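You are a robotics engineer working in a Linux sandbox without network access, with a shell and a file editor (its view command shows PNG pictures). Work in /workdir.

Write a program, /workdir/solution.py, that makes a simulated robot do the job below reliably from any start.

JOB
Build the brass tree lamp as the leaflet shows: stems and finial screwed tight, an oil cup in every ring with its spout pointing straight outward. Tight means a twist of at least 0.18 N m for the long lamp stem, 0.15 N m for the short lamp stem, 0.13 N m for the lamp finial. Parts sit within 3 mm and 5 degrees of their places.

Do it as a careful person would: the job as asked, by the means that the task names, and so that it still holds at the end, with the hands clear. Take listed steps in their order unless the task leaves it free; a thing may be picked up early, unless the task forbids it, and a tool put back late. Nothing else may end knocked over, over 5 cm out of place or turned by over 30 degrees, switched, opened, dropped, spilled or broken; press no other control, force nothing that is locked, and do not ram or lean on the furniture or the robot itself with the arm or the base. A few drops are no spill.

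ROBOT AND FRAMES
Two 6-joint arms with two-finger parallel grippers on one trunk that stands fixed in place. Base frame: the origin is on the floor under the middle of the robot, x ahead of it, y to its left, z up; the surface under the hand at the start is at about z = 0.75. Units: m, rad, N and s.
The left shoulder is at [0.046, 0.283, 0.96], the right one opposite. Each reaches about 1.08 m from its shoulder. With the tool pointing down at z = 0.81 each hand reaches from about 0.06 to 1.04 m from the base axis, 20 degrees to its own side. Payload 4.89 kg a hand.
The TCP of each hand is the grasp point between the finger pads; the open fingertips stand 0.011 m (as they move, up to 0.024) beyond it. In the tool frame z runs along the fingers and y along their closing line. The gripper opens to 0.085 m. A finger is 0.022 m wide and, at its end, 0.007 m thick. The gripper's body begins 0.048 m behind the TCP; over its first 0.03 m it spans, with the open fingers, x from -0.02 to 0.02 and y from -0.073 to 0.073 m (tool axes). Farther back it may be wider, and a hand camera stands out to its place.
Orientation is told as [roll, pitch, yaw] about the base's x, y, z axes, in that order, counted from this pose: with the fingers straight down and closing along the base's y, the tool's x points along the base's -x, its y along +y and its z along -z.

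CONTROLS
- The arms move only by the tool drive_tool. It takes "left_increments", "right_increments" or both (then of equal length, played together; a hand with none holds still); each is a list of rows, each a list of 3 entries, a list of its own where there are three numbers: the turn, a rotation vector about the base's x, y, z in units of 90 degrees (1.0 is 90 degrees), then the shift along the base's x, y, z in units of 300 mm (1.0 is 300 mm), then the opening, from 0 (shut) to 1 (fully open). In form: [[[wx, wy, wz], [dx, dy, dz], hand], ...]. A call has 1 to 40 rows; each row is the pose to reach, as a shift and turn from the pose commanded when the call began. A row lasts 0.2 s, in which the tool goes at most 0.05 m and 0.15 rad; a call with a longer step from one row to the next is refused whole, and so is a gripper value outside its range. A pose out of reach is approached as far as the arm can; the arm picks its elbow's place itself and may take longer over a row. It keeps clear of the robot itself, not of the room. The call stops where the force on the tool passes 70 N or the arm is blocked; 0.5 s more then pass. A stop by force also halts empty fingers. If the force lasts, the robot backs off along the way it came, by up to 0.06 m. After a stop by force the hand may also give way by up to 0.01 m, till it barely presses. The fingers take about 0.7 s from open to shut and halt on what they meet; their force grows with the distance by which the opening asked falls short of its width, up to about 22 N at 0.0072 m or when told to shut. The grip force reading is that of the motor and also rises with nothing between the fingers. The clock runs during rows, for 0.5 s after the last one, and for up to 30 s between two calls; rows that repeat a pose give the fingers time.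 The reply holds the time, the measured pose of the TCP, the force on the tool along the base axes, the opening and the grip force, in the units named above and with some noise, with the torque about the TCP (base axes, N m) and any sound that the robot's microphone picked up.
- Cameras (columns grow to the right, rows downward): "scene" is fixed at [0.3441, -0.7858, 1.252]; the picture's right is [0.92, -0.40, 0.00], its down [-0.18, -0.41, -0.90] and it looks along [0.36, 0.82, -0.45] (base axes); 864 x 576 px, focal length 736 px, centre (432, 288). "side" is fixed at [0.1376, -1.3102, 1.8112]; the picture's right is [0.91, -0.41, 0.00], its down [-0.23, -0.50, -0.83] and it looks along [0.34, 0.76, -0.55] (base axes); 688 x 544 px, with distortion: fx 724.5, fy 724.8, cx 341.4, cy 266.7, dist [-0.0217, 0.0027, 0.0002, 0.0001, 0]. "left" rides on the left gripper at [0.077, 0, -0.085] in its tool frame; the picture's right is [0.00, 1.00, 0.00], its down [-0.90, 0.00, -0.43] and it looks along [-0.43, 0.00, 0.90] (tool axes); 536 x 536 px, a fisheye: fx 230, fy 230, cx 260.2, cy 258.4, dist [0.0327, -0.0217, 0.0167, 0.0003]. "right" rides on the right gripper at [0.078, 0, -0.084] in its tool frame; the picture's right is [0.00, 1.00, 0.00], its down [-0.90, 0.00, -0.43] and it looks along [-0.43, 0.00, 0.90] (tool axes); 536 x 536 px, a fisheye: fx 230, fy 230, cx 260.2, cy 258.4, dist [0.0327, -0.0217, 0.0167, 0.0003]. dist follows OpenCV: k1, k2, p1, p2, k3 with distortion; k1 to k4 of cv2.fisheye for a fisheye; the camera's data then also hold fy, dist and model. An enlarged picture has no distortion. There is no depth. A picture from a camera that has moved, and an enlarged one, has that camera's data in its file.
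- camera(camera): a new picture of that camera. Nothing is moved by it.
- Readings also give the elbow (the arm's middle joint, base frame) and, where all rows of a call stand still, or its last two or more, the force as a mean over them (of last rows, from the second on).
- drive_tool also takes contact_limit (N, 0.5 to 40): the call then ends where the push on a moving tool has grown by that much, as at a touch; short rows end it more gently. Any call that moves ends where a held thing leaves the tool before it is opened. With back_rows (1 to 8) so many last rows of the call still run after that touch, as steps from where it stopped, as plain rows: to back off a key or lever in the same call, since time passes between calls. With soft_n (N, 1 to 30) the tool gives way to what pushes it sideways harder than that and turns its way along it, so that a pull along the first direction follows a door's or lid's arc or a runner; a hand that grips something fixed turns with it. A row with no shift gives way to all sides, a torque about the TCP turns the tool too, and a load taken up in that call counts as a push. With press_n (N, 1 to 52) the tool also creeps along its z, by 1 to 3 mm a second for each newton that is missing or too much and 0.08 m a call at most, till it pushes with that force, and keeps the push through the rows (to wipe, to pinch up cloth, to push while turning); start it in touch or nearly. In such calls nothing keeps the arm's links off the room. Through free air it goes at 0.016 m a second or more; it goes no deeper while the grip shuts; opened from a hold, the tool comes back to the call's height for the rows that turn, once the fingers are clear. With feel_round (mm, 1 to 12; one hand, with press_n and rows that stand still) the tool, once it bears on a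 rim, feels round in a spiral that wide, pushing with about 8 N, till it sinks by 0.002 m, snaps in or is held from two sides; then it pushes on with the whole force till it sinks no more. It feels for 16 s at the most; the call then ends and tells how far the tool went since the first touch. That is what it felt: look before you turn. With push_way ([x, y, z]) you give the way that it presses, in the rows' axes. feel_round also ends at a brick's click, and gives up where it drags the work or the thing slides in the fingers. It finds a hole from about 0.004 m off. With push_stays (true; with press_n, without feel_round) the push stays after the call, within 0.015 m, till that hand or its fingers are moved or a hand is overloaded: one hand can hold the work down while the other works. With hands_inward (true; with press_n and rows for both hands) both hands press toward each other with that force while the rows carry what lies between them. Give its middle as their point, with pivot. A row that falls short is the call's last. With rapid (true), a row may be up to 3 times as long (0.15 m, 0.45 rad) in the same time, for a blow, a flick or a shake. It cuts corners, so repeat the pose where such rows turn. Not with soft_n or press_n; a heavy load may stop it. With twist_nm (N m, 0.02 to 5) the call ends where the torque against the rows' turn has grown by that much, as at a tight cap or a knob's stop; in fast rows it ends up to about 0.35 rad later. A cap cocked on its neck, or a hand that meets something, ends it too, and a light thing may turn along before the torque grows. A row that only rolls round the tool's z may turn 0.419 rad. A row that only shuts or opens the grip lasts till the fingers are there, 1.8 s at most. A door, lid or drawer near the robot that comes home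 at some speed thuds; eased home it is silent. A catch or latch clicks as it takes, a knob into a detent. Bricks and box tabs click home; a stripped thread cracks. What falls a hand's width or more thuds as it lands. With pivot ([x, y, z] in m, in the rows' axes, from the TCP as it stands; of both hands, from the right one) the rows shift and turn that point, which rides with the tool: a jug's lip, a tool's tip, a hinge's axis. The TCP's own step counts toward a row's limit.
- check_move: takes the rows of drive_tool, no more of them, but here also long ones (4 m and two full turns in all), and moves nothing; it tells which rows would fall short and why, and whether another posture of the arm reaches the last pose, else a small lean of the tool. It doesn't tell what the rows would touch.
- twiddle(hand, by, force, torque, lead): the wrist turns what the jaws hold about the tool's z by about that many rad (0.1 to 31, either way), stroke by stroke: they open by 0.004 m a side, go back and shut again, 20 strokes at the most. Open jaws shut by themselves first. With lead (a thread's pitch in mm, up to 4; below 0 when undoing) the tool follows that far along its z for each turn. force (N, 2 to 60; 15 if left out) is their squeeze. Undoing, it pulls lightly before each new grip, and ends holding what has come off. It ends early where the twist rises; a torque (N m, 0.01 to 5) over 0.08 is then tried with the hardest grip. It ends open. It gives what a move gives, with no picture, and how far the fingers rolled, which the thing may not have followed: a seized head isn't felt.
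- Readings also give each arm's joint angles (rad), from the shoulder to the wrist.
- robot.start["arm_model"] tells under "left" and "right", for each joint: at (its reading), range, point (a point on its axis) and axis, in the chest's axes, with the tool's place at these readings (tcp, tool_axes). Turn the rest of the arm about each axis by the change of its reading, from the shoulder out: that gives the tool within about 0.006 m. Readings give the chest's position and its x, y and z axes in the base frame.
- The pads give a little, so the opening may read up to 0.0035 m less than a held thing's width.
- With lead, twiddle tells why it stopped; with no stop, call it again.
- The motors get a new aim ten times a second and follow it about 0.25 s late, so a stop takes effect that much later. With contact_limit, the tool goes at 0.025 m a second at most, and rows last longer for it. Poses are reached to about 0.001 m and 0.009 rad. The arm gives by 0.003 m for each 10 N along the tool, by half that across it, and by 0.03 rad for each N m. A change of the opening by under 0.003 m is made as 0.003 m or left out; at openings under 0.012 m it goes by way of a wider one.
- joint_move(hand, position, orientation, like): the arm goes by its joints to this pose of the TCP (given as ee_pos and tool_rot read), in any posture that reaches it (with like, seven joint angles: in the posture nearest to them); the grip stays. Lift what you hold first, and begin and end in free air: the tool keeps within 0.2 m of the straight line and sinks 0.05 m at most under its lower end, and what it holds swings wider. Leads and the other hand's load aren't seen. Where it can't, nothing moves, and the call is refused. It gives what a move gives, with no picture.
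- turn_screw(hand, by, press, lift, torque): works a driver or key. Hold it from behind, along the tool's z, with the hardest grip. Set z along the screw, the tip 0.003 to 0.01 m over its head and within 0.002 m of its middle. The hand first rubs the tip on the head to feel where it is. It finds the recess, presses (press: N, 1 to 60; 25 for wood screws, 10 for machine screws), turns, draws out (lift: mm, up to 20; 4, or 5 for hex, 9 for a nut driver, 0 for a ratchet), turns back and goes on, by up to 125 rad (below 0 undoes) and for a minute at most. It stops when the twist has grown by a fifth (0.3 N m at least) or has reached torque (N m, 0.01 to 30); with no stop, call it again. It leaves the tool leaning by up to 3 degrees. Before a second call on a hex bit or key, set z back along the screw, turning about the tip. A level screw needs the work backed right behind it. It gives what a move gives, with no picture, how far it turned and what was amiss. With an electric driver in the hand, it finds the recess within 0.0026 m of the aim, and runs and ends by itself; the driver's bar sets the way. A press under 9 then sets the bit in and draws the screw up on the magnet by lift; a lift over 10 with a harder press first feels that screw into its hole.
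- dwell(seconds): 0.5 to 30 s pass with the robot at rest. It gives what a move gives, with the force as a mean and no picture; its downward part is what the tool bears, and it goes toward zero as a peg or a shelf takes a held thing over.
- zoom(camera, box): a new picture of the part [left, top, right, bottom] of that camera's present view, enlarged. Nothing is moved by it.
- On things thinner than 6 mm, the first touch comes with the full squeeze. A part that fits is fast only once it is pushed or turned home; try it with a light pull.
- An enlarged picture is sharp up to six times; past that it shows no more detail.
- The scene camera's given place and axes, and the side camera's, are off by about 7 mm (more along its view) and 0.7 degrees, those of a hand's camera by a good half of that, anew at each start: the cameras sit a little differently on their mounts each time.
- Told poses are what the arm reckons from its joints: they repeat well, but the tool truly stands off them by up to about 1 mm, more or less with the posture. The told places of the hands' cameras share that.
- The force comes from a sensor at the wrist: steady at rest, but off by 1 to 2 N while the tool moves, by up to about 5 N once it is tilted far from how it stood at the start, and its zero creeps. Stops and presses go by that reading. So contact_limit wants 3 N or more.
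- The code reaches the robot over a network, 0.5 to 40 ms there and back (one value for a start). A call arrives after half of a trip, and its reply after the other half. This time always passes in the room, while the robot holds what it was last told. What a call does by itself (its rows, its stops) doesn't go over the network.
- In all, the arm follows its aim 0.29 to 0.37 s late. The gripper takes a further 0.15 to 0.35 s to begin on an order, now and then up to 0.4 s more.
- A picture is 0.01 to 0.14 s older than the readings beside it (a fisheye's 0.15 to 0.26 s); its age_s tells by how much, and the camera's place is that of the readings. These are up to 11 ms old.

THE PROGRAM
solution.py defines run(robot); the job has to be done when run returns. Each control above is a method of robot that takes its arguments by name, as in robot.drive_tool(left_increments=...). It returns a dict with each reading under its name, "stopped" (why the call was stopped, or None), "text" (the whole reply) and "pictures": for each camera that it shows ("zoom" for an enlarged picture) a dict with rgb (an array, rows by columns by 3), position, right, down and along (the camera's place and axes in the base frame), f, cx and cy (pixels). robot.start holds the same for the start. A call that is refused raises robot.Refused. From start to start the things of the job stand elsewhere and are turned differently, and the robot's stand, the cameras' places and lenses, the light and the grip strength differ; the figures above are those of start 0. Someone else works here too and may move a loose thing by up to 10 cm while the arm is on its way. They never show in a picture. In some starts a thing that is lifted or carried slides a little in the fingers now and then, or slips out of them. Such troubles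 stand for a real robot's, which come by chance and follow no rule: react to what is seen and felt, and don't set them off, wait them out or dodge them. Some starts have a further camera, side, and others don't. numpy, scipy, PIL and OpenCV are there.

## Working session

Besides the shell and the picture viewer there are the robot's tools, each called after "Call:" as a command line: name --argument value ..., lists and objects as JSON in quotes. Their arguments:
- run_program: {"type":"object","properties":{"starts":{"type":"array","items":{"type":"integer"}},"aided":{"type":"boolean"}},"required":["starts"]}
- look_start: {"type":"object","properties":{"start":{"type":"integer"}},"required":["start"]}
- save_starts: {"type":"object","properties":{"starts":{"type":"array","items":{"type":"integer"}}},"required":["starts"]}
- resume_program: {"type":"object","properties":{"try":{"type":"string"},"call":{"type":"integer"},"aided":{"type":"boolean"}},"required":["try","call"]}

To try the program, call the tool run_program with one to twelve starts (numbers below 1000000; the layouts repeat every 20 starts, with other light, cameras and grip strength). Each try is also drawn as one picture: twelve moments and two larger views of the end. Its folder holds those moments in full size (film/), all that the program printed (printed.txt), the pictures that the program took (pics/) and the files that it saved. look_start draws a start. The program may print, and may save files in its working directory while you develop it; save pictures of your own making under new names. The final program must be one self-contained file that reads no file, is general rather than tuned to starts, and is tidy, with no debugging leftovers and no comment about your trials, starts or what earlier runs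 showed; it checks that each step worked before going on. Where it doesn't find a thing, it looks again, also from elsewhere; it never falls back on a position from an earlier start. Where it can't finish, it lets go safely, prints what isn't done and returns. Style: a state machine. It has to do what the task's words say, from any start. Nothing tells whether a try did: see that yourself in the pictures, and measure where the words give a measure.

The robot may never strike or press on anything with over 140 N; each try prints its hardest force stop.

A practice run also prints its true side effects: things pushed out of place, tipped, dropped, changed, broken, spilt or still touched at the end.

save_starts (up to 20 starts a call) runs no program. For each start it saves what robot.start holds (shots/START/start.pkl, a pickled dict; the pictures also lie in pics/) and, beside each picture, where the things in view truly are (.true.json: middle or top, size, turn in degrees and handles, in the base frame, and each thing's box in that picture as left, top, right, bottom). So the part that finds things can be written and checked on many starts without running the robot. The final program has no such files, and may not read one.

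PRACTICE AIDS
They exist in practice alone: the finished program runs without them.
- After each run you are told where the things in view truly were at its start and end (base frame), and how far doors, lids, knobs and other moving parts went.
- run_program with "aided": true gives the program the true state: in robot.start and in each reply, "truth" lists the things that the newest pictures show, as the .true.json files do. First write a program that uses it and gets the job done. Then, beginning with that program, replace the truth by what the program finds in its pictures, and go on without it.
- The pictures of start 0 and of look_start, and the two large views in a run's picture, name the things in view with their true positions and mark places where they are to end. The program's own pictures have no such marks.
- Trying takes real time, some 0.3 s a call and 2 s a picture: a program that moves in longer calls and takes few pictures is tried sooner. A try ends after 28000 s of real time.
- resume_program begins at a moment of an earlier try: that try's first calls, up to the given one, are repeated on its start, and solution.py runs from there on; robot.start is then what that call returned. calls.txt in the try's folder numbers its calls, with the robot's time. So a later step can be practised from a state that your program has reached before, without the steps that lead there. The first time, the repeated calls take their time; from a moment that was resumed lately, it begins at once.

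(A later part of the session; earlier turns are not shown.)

```bash
cd /workdir && wc runs/018_start3/log.txt runs/018_start6/log.txt && cut -c1-220 runs/018_start3/log.txt | head -150
```

```text
  253  2088 11564 runs/018_start3/log.txt
  958  9282 52336 runs/018_start6/log.txt
 1211 11370 63900 total
[0 t=0 cpu=0] look_round
[6 t=15 cpu=3] survey
[57 t=133 cpu=34] choose
[57 t=133 cpu=36] approach l large lamp tier [0.7   0.305 0.767] -> large lamp tier tilt 0->0 lean 0 w 30
    close: shift [0.36 0.22 0.  ] turn 0.1 agr 0.80 like 0.89
[59 t=160 cpu=36] grasp
      felt False off goal [-0.11 -0.4   0.16]
[62 t=169 cpu=36] carry
[63 t=173 cpu=36] aim
    held: shift [ 0.12  0.03 -0.99] turn [-0.   0.   0.1] agr 0.63->0.77 like 0.92
    lamp: shift [ 0.3  -0.04 -0.02] yaws [] agr [0.8]
[64 t=173 cpu=37] lower
    #68 l 32 rows {'contact_limit': 4.0} -> stopped in row 32 (left hand): touch F[ 0.7 -1.4 -3.1] T[0.18 0.07 0.01] op 29.3
      felt True off goal [ 0.12 -0.18  2.42]
[68 t=185 cpu=37] release
[70 t=189 cpu=37] check
    lamp: shift [0.32 0.11 0.58] yaws [0.1] agr [0.86 0.75]
[71 t=189 cpu=37] choose
[71 t=189 cpu=40] approach l long lamp stem [0.895 0.041 0.773] -> [0.678 0.186 0.759] tilt 90->0 lean 27 w 28
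    close: shift [-0.42  0.81  0.  ] turn -0.5 agr 0.64 like 0.94
[73 t=200 cpu=41] grasp
      felt False off goal [0.29 0.02 0.41]
[76 t=208 cpu=41] carry
[77 t=216 cpu=41] aim
    held: shift [-0.34  0.03  1.13] turn [ 0.1 -1.6 -0.7] agr 0.53->0.71 like 0.92
[78 t=216 cpu=42] lower
    #82 l 9 rows {'contact_limit': 4.0} -> stopped in row 9 (left hand): touch F[ 0.8 -0.4  1.3] T[ 0.07  0.04 -0.14] op 28.1
      felt True off goal [0.56 0.61 1.03]
[82 t=223 cpu=42] release
[84 t=227 cpu=42] choose
[84 t=227 cpu=42] approach l long lamp stem [0.678 0.186 0.807] -> long lamp stem tilt 0->0 lean 0 w 28
    close: shift [0.11 0.8  0.  ] turn 0.0 agr 0.91 like 0.94
[86 t=233 cpu=43] grasp
      felt False off goal [0.33 0.47 0.49]
    #89 l 9 rows {} -> stopped in row 5 (left hand): the held thing left the tool F[ 0.1 -0.5 -2.3] T[ 0.09  0.04 -0.02] op 7.6
grasp: the left hand was stopped: stopped in row 5 (left hand): the held thing left the tool; the commanded pose is now the measured one
[89 t=240 cpu=43] recover
      wait: Tz -0.020 op 7.6 yaw 3.060
[90 t=242 cpu=43] carry
[91 t=243 cpu=43] aim
    held: shift [0.45 0.08 0.12] turn [ 0.9  2.5 -0.1] agr 0.04->0.24 like 0.54
[92 t=243 cpu=43] lower
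    #96 l 34 rows {'contact_limit': 4.0} -> stopped in row 6 (left hand): touch F[ 0.2 -1.4  0.3] T[0.2  0.01 0.01] op 7.6
      felt True off goal [ 0.33  0.03 36.12]
[96 t=249 cpu=43] release
[98 t=254 cpu=43] choose
[98 t=254 cpu=43] search
    close: shift [1.03 1.48 0.  ] turn 0.0 agr 0.66 like 0.91
    plan: [('long lamp stem', [0.668, 0.186, 0.807], 0)]
[108 t=280 cpu=47] choose
[108 t=280 cpu=48] approach l long lamp stem [0.668 0.186 0.807] -> long lamp stem tilt 0->0 lean 0 w 28
    close: shift [ 0.03 -0.13  0.  ] turn 0.2 agr 0.93 like 0.94
[110 t=286 cpu=48] grasp
      felt False off goal [-0.04 -0.48  0.68]
[113 t=295 cpu=48] carry
[114 t=298 cpu=48] aim
    held: shift [-0.26  0.01  0.23] turn [-0.2 -0.2 -0. ] agr 0.80->0.85 like 0.97
    lamp: shift [-0.43  0.23  0.11] yaws [0.1] agr [0.85 0.83]
[115 t=298 cpu=49] lower
    #119 l 17 rows {'contact_limit': 4.0} -> stopped in row 13 (left hand): touch F[-0.2 -1.2 -2.2] T[ 0.19  0.02 -0.02] op 27.7
      felt True off goal [-0.32 -0.14  6.5 ]
[119 t=307 cpu=49] screw
    #120 twiddle {'hand': 'left', 'by': 23.032741228718344, 'force': 10, 'lead': 1.5, 'torque': 0.08} -> None | fingers rolled: 18.326 strokes: 7
    #125 twiddle {'hand': 'left', 'by': 4.706741228718343, 'force': 10, 'lead': 1.5, 'torque': 0.08} -> None | fingers rolled: 4.712 strokes: 3
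[129 t=408 cpu=49] tighten
      wait: Tz 0.000 op 41.4 yaw -2.037
    #137 l 20 rows {'twist_nm': 0.06} -> stopped in row 3 (left hand): the torque grew by the amount asked F[-0.8 -0.8 -0.2] T[ 0.13  0.03 -0.06] op 27.7
      wait: Tz 0.070 op 27.7 yaw 2.166
      wait: Tz 0.070 op 27.7 yaw 2.151
      wait: Tz 0.110 op 27.7 yaw 2.126
      wait: Tz 0.150 op 27.7 yaw 2.111
      wait: Tz 0.170 op 27.7 yaw 2.088
      wait: Tz 0.180 op 27.7 yaw 2.069
      wait: Tz 0.220 op 27.7 yaw 2.051
      wait: Tz 0.250 op 27.7 yaw 2.030
[153 t=451 cpu=49] release
[155 t=455 cpu=49] check
    lamp: shift [ 0.17 -0.14 -0.62] yaws [-0.4] agr [0.88 0.76 0.61]
    seated long lamp stem off [-0.09 -0.09 -0.48] tilt 0.1 turn 0.0 agr 0.68
[160 t=464 cpu=51] choose
[160 t=464 cpu=52] approach r oil cup [ 0.699 -0.159  0.772] -> oil cup 1 of the large lamp tier tilt 0->0 lean 0 w 41
    close: shift [ 0.16 -0.04  0.  ] turn 0.0 agr 0.74 like 0.96
[163 t=477 cpu=53] grasp
      felt False off goal [ 0.31 -0.77  0.23]
[166 t=486 cpu=53] carry
    DROP oil cup from [ 0.7   -0.159  0.856], 157 mm from the axis
carry: the right hand was stopped: the held thing left the tool (made)
[169 t=491 cpu=53] recover
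      wait: Tz 0.010 op 0.0 yaw -1.570
[171 t=495 cpu=53] choose
[171 t=495 cpu=53] search
    close: shift [ 4.21 -0.02  0.  ] turn 5.4 agr 0.90 like 0.65
    plan: []
    stray: seeds 352 views 4 ('oil cup', array([ 0.715, -0.095,  0.772]), 'tilt 57 agr 0.72 like 0.94') 8s
[181 t=516 cpu=66] choose
[181 t=516 cpu=76] approach l oil cup [ 0.715 -0.095  0.772] -> [0.671 0.199 0.759] tilt 57->0 lean 25 w 41
    close: shift [ 0.01 -0.22  0.  ] turn -0.6 agr 0.57 like 0.97
[184 t=551 cpu=78] grasp
      felt False off goal [-0.07  0.62 -0.08]
[187 t=560 cpu=78] carry
carry: no clear way was found for the left hand
[187 t=560 cpu=84] recover
      wait: Tz 0.030 op 40.3 yaw 2.701
[188 t=568 cpu=84] carry
carry: no clear way was found for the left hand
[188 t=568 cpu=90] recover
      wait: Tz 0.040 op 40.3 yaw 2.701
[189 t=576 cpu=91] carry
carry: no clear way was found for the left hand
[189 t=576 cpu=97] recover
      wait: Tz 0.040 op 39.9 yaw 2.701
[190 t=584 cpu=97] carry
carry: no clear way was found for the left hand
[190 t=584 cpu=103] recover
      wait: Tz 0.030 op 39.9 yaw 2.701
[191 t=591 cpu=103] carry
carry: no clear way was found for the left hand
[191 t=591 cpu=109] recover
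      wait: Tz 0.030 op 39.9 yaw 2.701
[192 t=599 cpu=109] carry
carry: no clear way was found for the left hand
[192 t=599 cpu=116] recover
      wait: Tz 0.040 op 39.9 yaw 2.701
[193 t=607 cpu=116] carry
carry: no clear way was found for the left hand
[193 t=607 cpu=123] recover
      wait: Tz 0.020 op 39.9 yaw 2.701
[194 t=615 cpu=123] carry
carry: no clear way was found for the left hand
[194 t=615 cpu=128] recover
      wait: Tz 0.030 op 39.9 yaw 2.701
[195 t=623 cpu=128] carry
carry: no clear way was found for the left hand
[195 t=623 cpu=135] recover
      wait: Tz 0.030 op 39.9 yaw 2.701
[196 t=631 cpu=135] carry
carry: no clear way was found for the left hand
[196 t=631 cpu=141] recover
      wait: Tz 0.040 op 39.9 yaw 2.701
[197 t=639 cpu=141] carry
carry: no clear way was found for the left hand
[197 t=639 cpu=148] recover
      wait: Tz 0.050 op 39.9 yaw 2.701
[198 t=647 cpu=148] carry
carry: no clear way was found for the left hand
[198 t=647 cpu=153] recover
      wait: Tz 0.040 op 39.9 yaw 2.701
[199 t=654 cpu=153] carry
carry: no clear way was found for the left hand
[199 t=654 cpu=159] recover
```

```bash
cd /workdir && cat src/00_head.py src/10_shape.py src/15_parts.py
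```

```text
"""Builds the brass tree lamp in the leaflet's order.

The parts are found by fitting their known shapes to the hand cameras' pictures.
run() steps through a state machine; each state checks its own result.
"""
import collections
import contextlib
import copy
import functools
import itertools
import math

import cv2
import numpy as np
from scipy.optimize import least_squares
from scipy.spatial import cKDTree
from scipy.spatial.transform import Rotation

MM = 1e-3
DEG = math.pi / 180
X, Y, Z = np.eye(3)


class Trouble(Exception):
    """A step didn't work; the state machine decides how to go on."""


# ---------------------------------------------------------------- geometry

def rot(vector):
    return Rotation.from_rotvec(vector).as_matrix()


def rotvec(matrix):
    return Rotation.from_matrix(matrix).as_rotvec()


def unit(v):
    return v / (np.linalg.norm(v, axis=-1, keepdims=True) + 1e-15)


def wrap(angle, period=2 * math.pi):
    return (angle + period / 2) % period - period / 2


def heading(angle):
    return np.array([math.cos(angle), math.sin(angle), 0.0])


def bearing(v):
    return math.atan2(v[1], v[0])


def angle_between(a, b):
    return math.atan2(np.linalg.norm(np.cross(a, b)), a @ b)


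def swing(a, b):
    """The smallest rotation that takes the direction a to b."""
    return rot(unit(np.cross(a, b)) * angle_between(a, b))


class Pose:
    """A rigid placement: rotation R and position p."""

    def __init__(self, R=np.eye(3), p=(0, 0, 0)):
        self.R, self.p = np.array(R, float), np.array(p, float)

    def __matmul__(self, other):
        return Pose(self.R @ other.R, self.R @ other.p + self.p)

    def __call__(self, points):
        return np.asarray(points) @ self.R.T + self.p

    def inv(self):
        return Pose(self.R.T, -self.R.T @ self.p)

    def shifted(self, step):
        return Pose(self.R, self.p + step)

    def turned(self, vector, about=None):
        about = self.p if about is None else about
        turn = rot(vector)
        return Pose(turn @ self.R, about + turn @ (self.p - about))

    @property
    def axis(self):
        return self.R[:, 2]

    @property
    def yaw(self):
        return bearing(self.R[:, 0])

    @property
    def tilt(self):
        return angle_between(self.axis, Z)


def upright(p, yaw=0.0):
    return Pose(rot(Z * yaw), p)


# ---------------------------------------------------------------- shapes

def lathe(profile, sides=36, at=(0, 0)):
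    """Rings of points of a turned body; the profile is (radius, height) in mm, bottom first."""
    r, z = np.array(profile, float).T
    a = np.arange(sides) * 2 * math.pi / sides
    return np.stack([at[0] + np.outer(r, np.cos(a)), at[1] + np.outer(r, np.sin(a)),
                     np.outer(z, np.ones(sides))], -1) * MM


def prism(outline, bottom, top):
    """Rings of points of a flat piece with this anticlockwise outline, in mm.

    The outline runs out along one side and back along the other, with as many points on each.
    """
    outline = np.array(outline, float)
    spine = 0.49 * (outline + outline[::-1]) + 0.02 * outline.mean(0)
    layers = ((spine, bottom), (outline, bottom), (outline, top), (spine, top))
    return np.array([np.column_stack([xy, np.full(len(xy), z)]) for xy, z in layers]) * MM


class Shape:
    """A mesh made of lofts, with points along its edges to be matched against pictures."""

    def __init__(self, lofts, crease=42 * DEG, spacing=1.2 * MM):
        self.spacing = spacing
        ends, normals, triangles, first = [], [], [], 0
        for loft in lofts:
            index = first + np.arange(loft.shape[0] * loft.shape[1]).reshape(loft.shape[:2])
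            first += index.size
            beside, after = np.roll(index, -1, 1), np.roll(loft, -1, 1)
            normal = unit(np.cross(after[1:] - loft[:-1], loft[1:] - after[:-1]) / MM ** 2)
            ends += [np.stack([index[1:-1], beside[1:-1]], -1), np.stack([index[:-1], index[1:]], -1)]
            normals += [np.stack([normal[:-1], normal[1:]], 2), np.stack([np.roll(normal, 1, 1), normal], 2)]
            triangles += [np.stack([index[:-1], beside[:-1], beside[1:]], -1),
                          np.stack([index[:-1], beside[1:], index[1:]], -1)]
        self.vertices = np.concatenate([loft.reshape(-1, 3) for loft in lofts])
        self.triangles = np.concatenate([t.reshape(-1, 3) for t in triangles])
        ends = np.concatenate([e.reshape(-1, 2) for e in ends])
        normals = np.concatenate([n.reshape(-1, 2, 3) for n in normals])
        run = self.vertices[ends[:, 1]] - self.vertices[ends[:, 0]]
        length = np.linalg.norm(run, axis=1)
        real = (length > 0.05 * MM) & (np.linalg.norm(normals, axis=2).min(1) > 0.5)
        count = np.where(real, np.maximum(1, np.round(length / spacing)), 0).astype(int)
        edge = np.repeat(np.arange(len(ends)), count)
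        self.ends = ends[edge]
        self.along = (np.arange(len(edge)) - (np.cumsum(count) - count)[edge] + 0.5) / count[edge]
        self.points = self.vertices[self.ends[:, 0]] + run[edge] * self.along[:, None]
        self.tangents, self.normals = unit(run[edge]), normals[edge]
        self.sharp = (self.normals[:, 0] * self.normals[:, 1]).sum(1) < math.cos(crease)
        self.middle = (self.vertices.min(0) + self.vertices.max(0)) / 2
        self.radius = np.linalg.norm(self.vertices - self.middle, axis=1).max()

    def skin(self):
        """Points spread evenly over the surface."""
        corners, cell = self.vertices[self.triangles], 2 * self.spacing
        area = np.linalg.norm(np.cross(corners[:, 1] - corners[:, 0], corners[:, 2] - corners[:, 0]), axis=1) / 2
        random = np.random.default_rng(0)
        chosen = random.choice(len(area), int(6 * area.sum() / cell ** 2), p=area / area.sum())
        inner = np.einsum('nk,nkj->nj', random.dirichlet([1, 1, 1], len(chosen)), corners[chosen])
        points = np.concatenate([self.points[self.sharp], inner])
        return points[np.unique(np.floor(points / cell), axis=0, return_index=True)[1]]

    def edges_facing(self, eye):
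        """Indices of the creases and outline points that face an eye at this place."""
        front = np.einsum('nkj,nj->nk', self.normals, eye - self.points) > 0
        return np.flatnonzero((front[:, 0] != front[:, 1]) | (self.sharp & front[:, 0]))


class Body:
    """A shape at a pose."""

    def __init__(self, shape, pose):
        self.shape, self.pose = shape, pose

    @property
    def middle(self):
        return self.pose(self.shape.middle)

    def skin(self):
        return self.pose(self.shape.skin)

    def at(self, pose):
        return Body(self.shape, pose)


# ---------------------------------------------------------------- the lamp's parts (profiles in mm)

HUB_HEIGHT, HUB_RADIUS = 16 * MM, 15 * MM
RING_FLOOR, RING_HEIGHT = 3 * MM, 9.6 * MM
CUP_HEIGHT, CUP_RADIUS = 25.5 * MM, 20.5 * MM
STEM_RADIUS = 14 * MM


Rest = collections.namedtuple('Rest', 'pose height period')
Rest.__doc__ = 'A way to lie on the table: the pose, the height of the widest section, the turn that repeats it.'
Hold = collections.namedtuple('Hold', 'height width depth')
Hold.__doc__ = 'Where the fingers close: the height on the axis, the width there, how far the pads reach past it.'


def resting(shape, R):
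    """The pose with these axes in which the shape touches the table, its middle over the origin."""
    return Pose(R, (*-(R @ shape.middle)[:2], -(shape.vertices @ R[2]).min()))


class Foot(Shape):
    name = 'lamp foot'
    shoulder, height = 75 * MM, 102 * MM
    hold = Hold(54 * MM, 38 * MM, 6 * MM)

    def __init__(self):
        super().__init__([lathe([
            (0, 0), (72, 0), (72, 5), (70.5, 6.7), (66, 7.8), (62.5, 14), (45, 24.3), (27.6, 32), (16.3, 37.5),
            (12, 46), (19, 53.9), (12, 62.3), (12, 69.9), (18, 69.9), (18, 75), (4.8, 75), (4.8, 100.5),
            (4, 102), (0, 102)], 72)])
        self.rests = [Rest(Pose(), 8 * MM, 0)]


class Tier(Shape):
    """A hub with arms that end in rings; the first arm lies along x. turn is its angle in the leaflet."""
    height, hold = HUB_HEIGHT, Hold(11 * MM, 2 * HUB_RADIUS, 4.5 * MM)

    def __init__(self, name, arms, reach, bore, waist, turn):
        self.name, self.arms, self.reach, self.turn = name, arms, reach * MM, turn * DEG
        self.period = 2 * math.pi / arms
        ring = lathe([(0, 0), (15.1, 0), (15.1, 9.6), (13.1, 9.6), (11.5, 8.1), (11.5, 3), (0, 3)], 24, (reach, 0))
        side = [(14, 5.5), (waist, 3.2), (waist + 3.9, 7.3), (reach - 14.4, 4)]
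        arm = prism([(x, -y) for x, y in side] + side[::-1], 0, 4.3)
        hub = lathe([(bore, 8), (bore, 0), (15, 0), (15, 16), (bore, 16), (bore, 8)], 48)
        super().__init__([hub] + [piece @ rot(Z * k * self.period).T for k in range(arms) for piece in (ring, arm)])
        self.rests = [Rest(Pose(), 5 * MM, self.period), Rest(Pose(rot(X * math.pi), Z * HUB_HEIGHT), 12 * MM, self.period)]

    def seat(self, ring):
        """Where a cup sits in this ring, its spout (x) pointing outward."""
        return upright(self.reach * heading(ring * self.period) + RING_FLOOR * Z, ring * self.period)


class Spindle(Shape):
    """A stem or the finial: bored and tapped below, with a plain band for the fingers."""

    def __init__(self, name, bore, pitch, turns, twist, band, profile):
        self.name, self.pitch, self.turns, self.twist = name, pitch, turns, twist
        self.band_radius, self.band_bottom, self.shoulder = np.array(band) * MM
        self.height = profile[-1][1] * MM
        self.hold = Hold((self.band_bottom + self.shoulder) / 2, 2 * self.band_radius, 9 * MM)
        collar = [(0, 13), (bore, 13), (bore, 0), (14, 0), (14, 5.4), (10.9, 9.4), (10, 13.3)]
        super().__init__([lathe(collar + profile)], crease=62 * DEG)
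        sag = (STEM_RADIUS - self.band_radius) / self.band_bottom
        lying = resting(self, rot(Y * (math.pi / 2 + sag)))
        self.rests = [Rest(Pose(), self.shoulder - 5 * MM, 0), Rest(lying, STEM_RADIUS, 2 * math.pi)]


class Cup(Shape):
    name, height, hold = 'oil cup', CUP_HEIGHT, Hold(21 * MM, 2 * CUP_RADIUS, 7 * MM)

    def __init__(self):
        loft = lathe([(0, 0), (10.4, 0), (10.4, 7.2), (13.5, 8.8), (20.25, 17.1), (20.5, 25.5), (18.9, 25.5),
                      (17, 17.7), (9, 11), (0, 10)], 48)
        spout = np.exp(-(wrap(np.arange(48) * math.pi / 24) / 0.302) ** 2)
        loft[..., :2] *= (1 + 0.422 * np.outer([0, 0, 0, 0, 0.38, 1, 1, 0.38, 0, 0], spout))[..., None]
        super().__init__([loft], crease=60 * DEG)
        self.rests = [Rest(Pose(), 22 * MM, 2 * math.pi), Rest(Pose(rot(X * math.pi), Z * CUP_HEIGHT), 6 * MM, 2 * math.pi)]


FOOT, CUP = Foot(), Cup()
TIERS = [Tier('large lamp tier', 6, 88, 5.38, 43.2, 0),
         Tier('medium lamp tier', 4, 64, 4.38, 31, 45),
         Tier('small lamp tier', 3, 46, 3.38, 23.2, 0)]
SPINDLES = [
    Spindle('long lamp stem', 5.2, 1.5, 4, 0.18, (14, 55.3, 70.7), [
        (8, 13.3), (8, 17.3), (12.5, 22.2), (8, 27.1), (8, 39.3), (12.5, 44.3), (8, 49.3), (8, 51.3), (14, 55.3),
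        (14, 70.7), (3.8, 70.7), (3.8, 96.2), (2.9, 97.2), (0, 97.2)]),
    Spindle('short lamp stem', 4.1, 1.25, 4, 0.15, (14, 37.6, 52.8), [
        (8, 13.3), (8, 17.6), (12.5, 22.6), (8, 27.6), (8, 33.3), (14, 37.6), (14, 52.8), (2.8, 52.8), (2.8, 78.5),
        (2, 79.4), (0, 79.4)]),
    Spindle('lamp finial', 3.1, 1.0, 6, 0.13, (13, 32.1, 46.1), [
        (7, 13.3), (7, 20.3), (11, 23.2), (7, 26.4), (13, 32.1), (13, 46.1), (8.2, 54.8), (3.1, 62.1), (0.8, 72),
        (0, 72)])]

PARTS = collections.Counter({FOOT: 1, CUP: sum(tier.arms for tier in TIERS), **dict.fromkeys(TIERS + SPINDLES, 1)})

LEAFLET_SIZE, LEAFLET_LEAN = np.array([420, 297]), 30 * DEG
LEAFLET_TOP = LEAFLET_SIZE[1] * np.array([math.sin(LEAFLET_LEAN), math.cos(LEAFLET_LEAN)])


def across_leaflet(outline, margin=0):
    """A body as wide as the leaflet with this side view (x, z); the origin is the middle of its lower edge."""
    out, back = (np.linspace(a, b, 9) for a, b in (outline[:2], outline[2:]))
    rings = prism(np.concatenate([out, back]), -LEAFLET_SIZE[0] / 2 - margin, LEAFLET_SIZE[0] / 2 + margin)
    loft = np.concatenate([rings[:1], np.linspace(rings[1], rings[2], 11), rings[3:]])
    return Shape([loft @ rot(X * math.pi / 2).T], spacing=3 * MM)


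LEAFLET = across_leaflet([(2, 0), LEAFLET_TOP + (2, 0), LEAFLET_TOP, (0, 0)])
LEAFLET_WITH_STAND = across_leaflet([(LEAFLET_TOP[0] + 10, 0), LEAFLET_TOP + (10, 0), LEAFLET_TOP, (0, 0)], 4)
```

```bash
cd /workdir && cat src/30_hand.py src/40_bench.py
```

```text
# ---------------------------------------------------------------- arms and hands

DOWN = np.diag([-1.0, 1.0, -1.0])
FULL_OPENING, PAD_WIDTH = 85.3 * MM, 22 * MM
TOLD_MOUNT = Pose(np.array([[0, 1, 0], [-0.90286, 0, -0.42993], [-0.42993, 0, 0.90286]]).T, (0.0769, 0, -0.0843))


def fingertip(opening):
    """How far the pads reach beyond the TCP."""
    return np.interp(opening / MM, [0, 30, 41, 51, 70, 85], [24, 23.7, 22.4, 21, 16.5, 11]) * MM


def gripper_boxes(opening):
    """The gripper as boxes in the tool frame: (box, low or high corner, axis)."""
    half, tip = opening / 2 / MM, fingertip(opening) / MM
    side = [[(-11, half, tip - 17), (11, half + 7, tip)],
            [(-11, half, tip - 43), (11, half + 11.5, tip - 14)],
            [(-19, half, tip - 61), (19, min(half + 38, 73), tip - 43)],
            [(-20, 0, -100), (20, 73, min(tip - 61, -48))]]
    other = [[(x0, -y1, z0), (x1, -y0, z1)] for (x0, y0, z0), (x1, y1, z1) in side]
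    rest = [[(-38, -38, -200), (38, 38, -88)], [(30, -15, -122), (98, 15, -76)], [(-55, -22, -122), (-30, 22, -78)]]
    return np.array(side + other + rest, float) * MM


def box_loft(low, high):
    (x0, y0, z0), (x1, y1, z1) = low / MM, high / MM
    return prism([(x0, y0), (x1, y0), (x1, y1), (x0, y1)], z0, z1)


def box_corners(boxes):
    return np.stack([boxes[:, [i, j, k], [0, 1, 2]] for i in (0, 1) for j in (0, 1) for k in (0, 1)], 1).reshape(-1, 3)


def box_distance(points, boxes):
    if not len(points):
        return 1.0
    outside = np.maximum(boxes[:, None, 0] - points, points - boxes[:, None, 1])
    return math.sqrt((np.maximum(outside, 0) ** 2).sum(2).min())


def segment_distance(points, a, b):
    share = np.clip((points - a) @ (b - a) / ((b - a) @ (b - a)), 0, 1)
    return np.linalg.norm(points - a - share[:, None] * (b - a), axis=1).min(initial=1.0)


class Arm:
    """Elbow-up kinematics of one arm, measured from the robot's own description of it."""

    def __init__(self, start, side):
        model = start['arm_model'][side]
        points = np.array(model['point']) + start['chest position']
        across = np.array(model['axis'][1])
        flat = points - np.outer(points @ across, across)
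        self.base = points[0]
        self.upper_arm, self.forearm = np.linalg.norm(flat[3] - flat[1]), np.linalg.norm(flat[4] - flat[3])
        self.offset, self.wrist = (points[6] - points[0]) @ across, np.linalg.norm(flat[6, :2] - flat[4, :2])
        self.tool = np.linalg.norm(points[5] - start['chest position'] - model['tcp'] + self.wrist * unit(
            np.cross(across, Z)))
        self.roll_limit = model['range'][6][1] - 0.06

    def wrist_frame(self, p, axis):
        """The wrist's place, the direction across the arm's plane, and the axis of the last joint but one."""
        wrist = p - self.tool * axis
        out = (wrist - self.base)[:2]
        forward = bearing(out) - math.asin(np.clip(self.offset / np.linalg.norm(out), -1, 1))
        across = heading(forward + math.pi / 2)
        return wrist, across, unit(np.cross(axis, across))

    def roll(self, pose):
        """The angle of the last joint."""
        ahead = self.wrist_frame(pose.p, pose.axis)[2]
        return math.atan2(np.cross(ahead, pose.R[:, 0]) @ pose.axis, -ahead @ pose.R[:, 0])

    def posed(self, p, axis, roll):
        x = rot(-axis * roll) @ -self.wrist_frame(p, axis)[2]
        return Pose(np.column_stack([x, np.cross(axis, x), axis]), p)

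    def slack(self, pose):
        """How much farther the arm could stretch; negative where the pose can't be had."""
        wrist, across, ahead = self.wrist_frame(pose.p, pose.axis)
        span = np.linalg.norm(wrist - self.wrist * ahead - self.offset * across - self.base)
        if abs(self.roll(pose)) > self.roll_limit or abs(pose.axis @ across) > 0.9 or span < 0.3:
            return -1.0
        return self.upper_arm + self.forearm - 0.006 - span

    def links(self, pose):
        """The wrist and forearm as capsules: two ends and a radius each."""
        wrist, across, ahead = self.wrist_frame(pose.p, pose.axis)
        knuckle = wrist - self.wrist * ahead
        line = knuckle - self.offset * across - self.base
        span = min(np.linalg.norm(line), self.upper_arm + self.forearm)
        bend = math.acos(min(1.0, (self.upper_arm ** 2 + span ** 2 - self.forearm ** 2) / (2 * self.upper_arm * span)))
        elbow = self.base + self.upper_arm * (rot(-across * bend) @ unit(line))
        return [(wrist + 0.09 * pose.axis, wrist - 0.03 * pose.axis, 0.046), (wrist, knuckle - 0.03 * ahead, 0.046),
                (knuckle, self.base + line, 0.048), (self.base + line, elbow, 0.05)]

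    def between(self, a, b, step, turn):
        """Poses from a (left out) to b, the last joint turning the way that its range allows."""
        roll_a, roll_b = self.roll(a), self.roll(b)
        lean = rotvec(swing(a.axis, b.axis))
        spin = abs(roll_b - roll_a) + np.linalg.norm(lean) + abs(wrap(bearing(b.p - self.base) - bearing(a.p - self.base)))
        count = int(max(np.linalg.norm(b.p - a.p) / step, spin / turn)) + 1
        return [self.posed(a.p + s * (b.p - a.p), rot(s * lean) @ a.axis, roll_a + s * (roll_b - roll_a))
                for s in np.arange(1, count + 1) / count]


class Hand:
    """One arm with its gripper and camera. Poses are in the frame in which the cameras place things."""

    def __init__(self, robot, side):
        self.robot, self.side, self.arm = robot, side, Arm(robot.start, side)
        self.reading, self.lens = robot.start, robot.start['pictures'][side]
        self.white = white_level(self.lens['rgb'])
        self.mount, self.offset, self.bias = TOLD_MOUNT, np.zeros(3), np.zeros(3)
        self.asked = FULL_OPENING
        self.load = None
        self.tool_of(self.lens)

    def read(self, name):
        return np.array(self.reading[f'{self.side}_{name}'], float)

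    @property
    def pose(self):
        R = Rotation.from_euler('xyz', self.read('tool_rot')).as_matrix() @ DOWN
        return Pose(R, self.read('ee_pos') + self.bias + self.offset)

    @property
    def opening(self):
        return float(self.read('opening'))

    @property
    def held(self):
        """The load where it is now; load itself is told in the tool's frame."""
        return self.load.at(self.pose @ self.load.pose)

    @property
    def gripping(self):
        return self.asked == 0 and self.opening > 4 * MM

    def tool_of(self, data):
        axes = Rotation.from_matrix(np.column_stack([data['right'], data['down'], data['along']])).as_matrix()
        tool = Pose(axes, data['position']) @ TOLD_MOUNT.inv()
        self.bias = tool.p - self.read('ee_pos')
        return tool.shifted(self.offset)

    def call(self, control, /, **arguments):
        try:
            self.reading = getattr(self.robot, control)(**arguments)
        except self.robot.Refused as refusal:
            raise Trouble(f'{control} was refused: {refusal}')
        return self.reading['stopped']

    def follow(self, poses, **options):
        """Drives through the poses, one a row. Returns why it ended early, or None."""
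        poses, grip = list(poses), self.asked / FULL_OPENING
        while poses:
            here, rows = self.pose, []
            while poses and len(rows) < 40 and np.linalg.norm(turn := rotvec(poses[0].R @ here.R.T)) < 2.9:
                last = poses.pop(0)
                rows.append([(turn / (math.pi / 2)).tolist(), ((last.p - here.p) / 0.3).tolist(), grip])
            if stopped := self.call('drive_tool', **{f'{self.side}_increments': rows}, **options):
                return stopped
            if np.linalg.norm(self.pose.p - last.p) > 6 * MM and 'press_n' not in options:
                return 'the arm fell short'
        return None

    def leg(self, a, b, step, turn=0.12):
        """Rows along the straight way from a to b, easing in at the start and out at the end."""
        poses = [a, *self.arm.between(a, b, step / 10, turn / 10)]
        way = np.cumsum([max(np.linalg.norm(q.p - p.p) / step, np.linalg.norm(rotvec(q.R @ p.R.T)) / turn)
                         for p, q in itertools.pairwise(poses)])
        marks = [0.0]
        while marks[-1] < way[-1]:
            marks.append(marks[-1] + min(1.0, 0.3 * len(marks), max(0.2, (way[-1] - marks[-1]) / 2)))
        return [poses[1 + i] for i in np.searchsorted(way[:-1], marks[1:])]

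    def move(self, *goals, step=0.04, **options):
        rows = [pose for a, b in itertools.pairwise([self.pose, *goals]) for pose in self.leg(a, b, step)]
        if stopped := self.follow(rows + [goals[-1]] * 2, **options):
            raise Trouble(f'the {self.side} hand was stopped: {stopped}')

    def settle(self, goal, **options):
        """Goes to a goal nearby and takes out what is left of the error."""
        for _ in range(3):
            self.move(goal, step=0.015, **options)
            if np.linalg.norm(self.pose.p - goal.p) < 0.25 * MM:
                break

    def feel_to(self, *legs, limit=4.0):
        """Goes along the legs, each a goal and a row's length, unless it touches something. Returns whether it did."""
        poses = [self.pose]
        for goal, step in legs:
            poses += self.arm.between(poses[-1], goal, step, 0.03)
        return bool(self.follow(poses[1:] + poses[-1:], contact_limit=limit))

    def set_opening(self, opening):
        self.asked = min(opening, FULL_OPENING)
        self.follow([self.pose] * 4)

    def wait(self, seconds=0.5):
        self.call('dwell', seconds=seconds)

    def picture(self, centre, radius):
        """An enlarged picture of a ball of this radius round the centre."""
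        sight = (self.pose @ self.mount).inv()(centre)
        aim = np.arctan2(sight[:2], sight[2]).clip(-0.8, 0.8)
        spread = np.arcsin(np.clip(radius / np.hypot(sight[:2], sight[2]), 0.05, 0.9))
        left, top, right, bottom = np.tan(np.clip([aim - spread, aim + spread], -0.92, 0.92)).ravel()
        corners = np.array([(left, top), (right, top), (right, bottom), (left, bottom)])
        angle = np.arctan(np.linalg.norm(corners, axis=1, keepdims=True))
        bent = angle * np.polyval([*self.lens['dist'][::-1], 1], angle ** 2)
        u, v = np.sort(self.lens['f'] * bent * unit(corners) + (self.lens['cx'], self.lens['cy']), axis=0).T
        box = np.array([u[1], v[1], u[2], v[2]]).clip(0, self.lens['rgb'].shape[0] - 1)
        data = self.robot.zoom(camera=self.side, box=box.round().astype(int).tolist())['pictures']['zoom']
        tool, self.white = self.tool_of(data), np.maximum(self.white, white_level(data['rgb']))
        fingers = Shape([box_loft(*box) for box in gripper_boxes(self.opening)[:8]], spacing=1.0)
        return Picture(data, tool, self.mount, self.white, [Body(fingers, tool)])

    def eye_on(self, point, distance, side, slant, lean=0.0):
        """The tool pose that puts the camera on this side of the point, slanted so far from overhead."""
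        R = rot(Z * (side + math.pi)) @ rot(-Y * lean) @ DOWN
        eye = point + distance * (math.sin(slant) * heading(side) + math.cos(slant) * Z)
        return Pose(R, eye - R @ self.mount.p)


# ---------------------------------------------------------------- the table, the lamp, and room to move

Step = collections.namedtuple('Step', 'shape level ring')
FOOT_STEP = Step(FOOT, -1, 0)
STEPS = [step for level, tier in enumerate(TIERS) for step in (
    Step(tier, level, 0), Step(SPINDLES[level], level, 0), *(Step(CUP, level, k) for k in range(tier.arms)))]
TABLE_HEIGHT, TRAVEL_GAP = 0.75, 15 * MM


def describe(step):
    return f'oil cup {step.ring + 1} of the {TIERS[step.level].name}' if step.shape is CUP else step.shape.name


class Lamp(dict):
    """The parts that are on the lamp, by their steps."""

    @property
    def foot(self):
        return self[FOOT_STEP]

    def tier(self, level):
        return self[Step(TIERS[level], level, 0)]

    def carrier(self, level):
        """The foot or stem whose stud takes the tier and the spindle of this level."""
        return self[Step(SPINDLES[level - 1], level - 1, 0)] if level else self.foot

    def shoulder(self, level):
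        return self.carrier(level).pose(Z * self.carrier(level).shape.shoulder)

    def stud_top(self, level):
        return self.carrier(level).pose(Z * self.carrier(level).shape.height)

    def place(self, step):
        """Where the part of this step belongs."""
        if step.shape is CUP:
            return self.tier(step.level).pose @ TIERS[step.level].seat(step.ring)
        if step.shape in SPINDLES:
            return upright(self.shoulder(step.level) + Z * HUB_HEIGHT)
        return upright(self.shoulder(step.level), step.shape.turn + (self.tier(0).pose.yaw if step.level else 0))

    def places(self, step):
        """The poses that do for this step, as the part looks the same in them."""
        place = self.place(step)
        count = step.shape.arms if step.shape in TIERS else 1
        return [place.turned(Z * k * 2 * math.pi / count) for k in range(count)]

    def holds(self, body, step):
        """Whether the body sits as the part of this step should, with something to spare."""
        if body is None:
            return False
        place = self.place(step)
        aside, height = np.linalg.norm((body.pose.p - place.p)[:2]), abs((body.pose.p - place.p)[2])
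        turn = 0 if step.shape in SPINDLES else min(abs(wrap(body.pose.yaw - pose.yaw)) for pose in self.places(step))
        return aside < 2.2 * MM and height < 2 * MM and body.pose.tilt < 3.5 * DEG and turn < 3.3 * DEG

    def finished(self):
        lamp = Lamp(self)
        for step in STEPS:
            lamp.setdefault(step, Body(step.shape, lamp.place(step)))
        return lamp

    def moved(self, shift, plays=np.zeros((len(TIERS), 3))):
        """The lamp shifted, and each tier with its cups moved on its stud by an x, y and turn of its own."""
        lamp = Lamp()
        for step, body in self.items():
            x, y, turn = plays[step.level] * (step.shape is CUP or step.shape in TIERS)
            lamp[step] = body.at(body.pose.turned(Z * turn, self.foot.pose.p).shifted(shift + x * X + y * Y))
        return lamp

    def frame(self):
        return [body for step, body in self.items() if step.shape is not CUP]

    def fitted(self, pictures, others):
        """The lamp at its best pose nearby. Its cups are left out of the fit, as they may have shifted."""
        def arranged(x):
            return self.moved(x[:3], x[4:].reshape(-1, 3) + Z * x[3])

        cups = [body for step, body in self.items() if step.shape is CUP]
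        spread = [3 * MM, 3 * MM, 1 * MM, 2 * DEG] + [0.3 * MM, 0.3 * MM, 0.5 * DEG] * len(TIERS)
        return arranged(adjust(pictures, lambda x: (arranged(x).frame(), None), spread, REACHES, others + cups))

    def sought(self, pictures, reach, others):
        """The lamp as the pictures show it within this reach of where it is, its tiers turned any way."""
        lamp, plays = self, np.zeros((len(TIERS), 3))
        for span, step in ((reach, max(reach / 40, 1 * MM)), (3 * MM, 1 * MM)):
            shifts = lattice([X, Y], span, step)
            score = sum(slide(pictures, body, shifts, step, others) for body in lamp.frame() if body.shape not in TIERS)
            lamp = lamp.moved(shifts[np.argmax(score)])
        for step, body in lamp.items():
            if step.shape in TIERS:
                turns = np.arange(-0.5, 0.5, 0.02) * step.shape.period
                scores = [slide(pictures, body.at(body.pose.turned(Z * turn)), np.zeros((1, 3)), 1 * MM, others)[0]
                          for turn in turns]
                plays[step.level, 2] = turns[np.argmax(scores)]
        return lamp.moved(np.zeros(3), plays).fitted(pictures, others)

    def agreement(self, pictures, others):
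        """How well the frame agrees with the pictures: as a whole, or its worst tier among those shown well."""
        scores, counts, tiers = [], [], []
        for body in self.frame():
            rest = [other for other in self.values() if other is not body] + others
            scores.append(agreement(pictures, body, rest))
            counts.append(sum(len(picture.visible_edges(body, rest)) for picture in pictures))
            tiers += scores[-1:] * (body.shape in TIERS and counts[-1] > 150)
        return min([np.dot(scores, counts) / max(sum(counts), 100), *tiers])


class Bench:
    """What is known to be on the table. unseen is the height to keep clear while things aren't found yet."""

    def __init__(self):
        self.level, self.unseen = TABLE_HEIGHT, 0.0
        self.leaflet = self.mat = None
        self.lamp, self.loose = Lamp(), []
        self.specks, self.bare = (), np.zeros((0, 3))
        self.failed_grips, self.tried_spots, self.flaws = [], [], []

    def floor(self, points, margin=8 * MM):
        """The height of the mat, or of the table beside it, under these points. margin narrows the mat."""
        return self.level if self.mat is None else np.where(within(points, self.mat, margin), self.level, TABLE_HEIGHT)

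    def fixtures(self):
        return [self.leaflet, *self.lamp.values()] if self.leaflet else []

    def others(self, body=None):
        return [b for b in self.fixtures() + self.loose if b is not body]

    def cloud(self, without=None):
        return point_tree(tuple(self.others(without)) + self.specks)

    def replace(self, old, new=None):
        self.loose = [body for body in self.loose if body is not old] + ([new] if new else [])
        return new

    def adopt_cups(self):
        """Counts as mounted the loose cups that sit well in a ring."""
        for step, body in itertools.product(STEPS, self.loose):
            if step.shape is body.shape is CUP and Step(TIERS[step.level], step.level, 0) in self.lamp:
                if step not in self.lamp and self.lamp.holds(body, step):
                    self.lamp[step] = body
                    self.replace(body)

    def missing(self):
        return PARTS - collections.Counter(body.shape for body in self.others())

    def free_spots(self, without):
        """Bare places on the mat, and how far it is from each to the nearest thing as seen from above."""
        return self.bare, cKDTree(self.cloud(without).data[::3, :2]).query(self.bare[:, :2])[0]


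@functools.lru_cache(8)
def point_tree(bodies):
    return cKDTree(np.concatenate([np.zeros((1, 3))] + [body.skin for body in bodies]), balanced_tree=False)


class Room:
    """How near a hand, its arm and its load would come to what is on the table."""

    def __init__(self, bench, arm, opening, load=None, without=None):
        self.bench, self.arm, self.load, self.floor = bench, arm, load, bench.level + bench.unseen
        self.cloud, self.boxes = bench.cloud(without), gripper_boxes(opening)
        self.coarse, self.corners = self.cloud.data[::15], box_corners(self.boxes)

    def near(self, pose, boxes):
        low, high = boxes[:, 0].min(0) - 2 * TRAVEL_GAP, boxes[:, 1].max(0) + 2 * TRAVEL_GAP
        around = self.cloud.query_ball_point(pose((low + high) / 2), np.linalg.norm(high - low) / 2)
        local = pose.inv()(self.cloud.data[around])
        return box_distance(local[((local > low) & (local < high)).all(1)], boxes)

    def height(self, points):
        return (points[:, 2] - self.bench.floor(points, -8 * MM)).min() - self.bench.unseen

    def gap(self, pose):
        """The least distance, told up to twice the travel gap."""
        gaps = [2 * TRAVEL_GAP, self.height(pose(self.corners)), self.near(pose, self.boxes)]
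        for a, b, radius in self.arm.links(pose):
            gaps.append(min(segment_distance(self.coarse, a, b), a[2] - self.floor, b[2] - self.floor) - radius - 0.01)
        if self.load:
            points = pose(self.load.skin[::len(self.load.skin) // 300 + 1])
            gaps += [self.height(points), self.cloud.query(points, distance_upper_bound=gaps[0])[0].min()]
        return min(gaps)

    def passes(self, a, b, needed):
        """Whether the straight way is within reach, with the gap that needed(pose) asks for all along."""
        poses, slack = self.arm.between(a, b, 12 * MM, 0.1), min(0.0, self.arm.slack(a) - 1 * MM)
        return all(self.arm.slack(pose) >= slack and self.gap(pose) >= needed(pose)
                   for pose in poses[2::4] + poses[::4] + poses[1::2])

    def raised(self, pose, height):
        """The pose lifted to this height, and drawn toward the shoulder if the reach asks for that."""
        roll, p = self.arm.roll(pose), np.array([*pose.p[:2], max(height, pose.p[2])])
        for _ in range(30):
            lifted = self.arm.posed(p, pose.axis, roll)
            if self.arm.slack(lifted) >= min(0.01, self.arm.slack(pose)) - 1e-6:
                break
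            p = p + 5 * MM * unit((self.arm.base - p) * [1, 1, 0])
        return lifted

    def retreat(self, pose, distance):
        """A pose clear of things: straight up, or back along the fingers where that has more room."""
        def room(goal):
            return min(self.gap(station) for station in self.arm.between(pose, goal, 6 * MM, 0.1)[1:])

        up, back = self.raised(pose, pose.p[2] + distance), pose.shifted(-pose.axis * distance)
        return back if room(up) < 1 * MM < room(back) and self.arm.slack(back) > 0 else up

    def route(self, start, goal):
        """The legs of a low, short and clear way to the goal, or None. Only near its ends may it be as tight as they are."""
        ends = [(pose.p, min(self.gap(pose), TRAVEL_GAP) - 1.5 * MM) for pose in (start, goal)]
        if self.arm.slack(goal) < 0 or ends[1][1] < 0:
            return None

        def needed(pose):
            return min(TRAVEL_GAP, *(gap + 0.1 * np.linalg.norm(pose.p - p) for p, gap in ends))

        detours = [(0, 0.0, 0), *itertools.product(range(3), (0.04, 0.1, 0.2), range(0, 360, 60))]
        options = itertools.product(np.arange(0, 0.42, 0.03), detours)
        for rise, (which, size, way) in sorted(options, key=lambda option: option[0] + option[1][1]):
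            height = min(start.p[2], goal.p[2]) + rise
            stations = [self.raised(start, height), self.raised(goal, height)]
            if which == 2:
                across = self.arm.between(*stations, 0.02, 0.1)
                stations.insert(1, across[len(across) // 2])
            k = (0, -1, 1)[which]
            stations[k] = self.arm.posed(stations[k].p + size * heading(way * DEG), stations[k].axis, self.arm.roll(stations[k]))
            if all(self.passes(a, b, needed) for a, b in itertools.pairwise([start, *stations, goal])):
                return stations + [goal]
        return None
```

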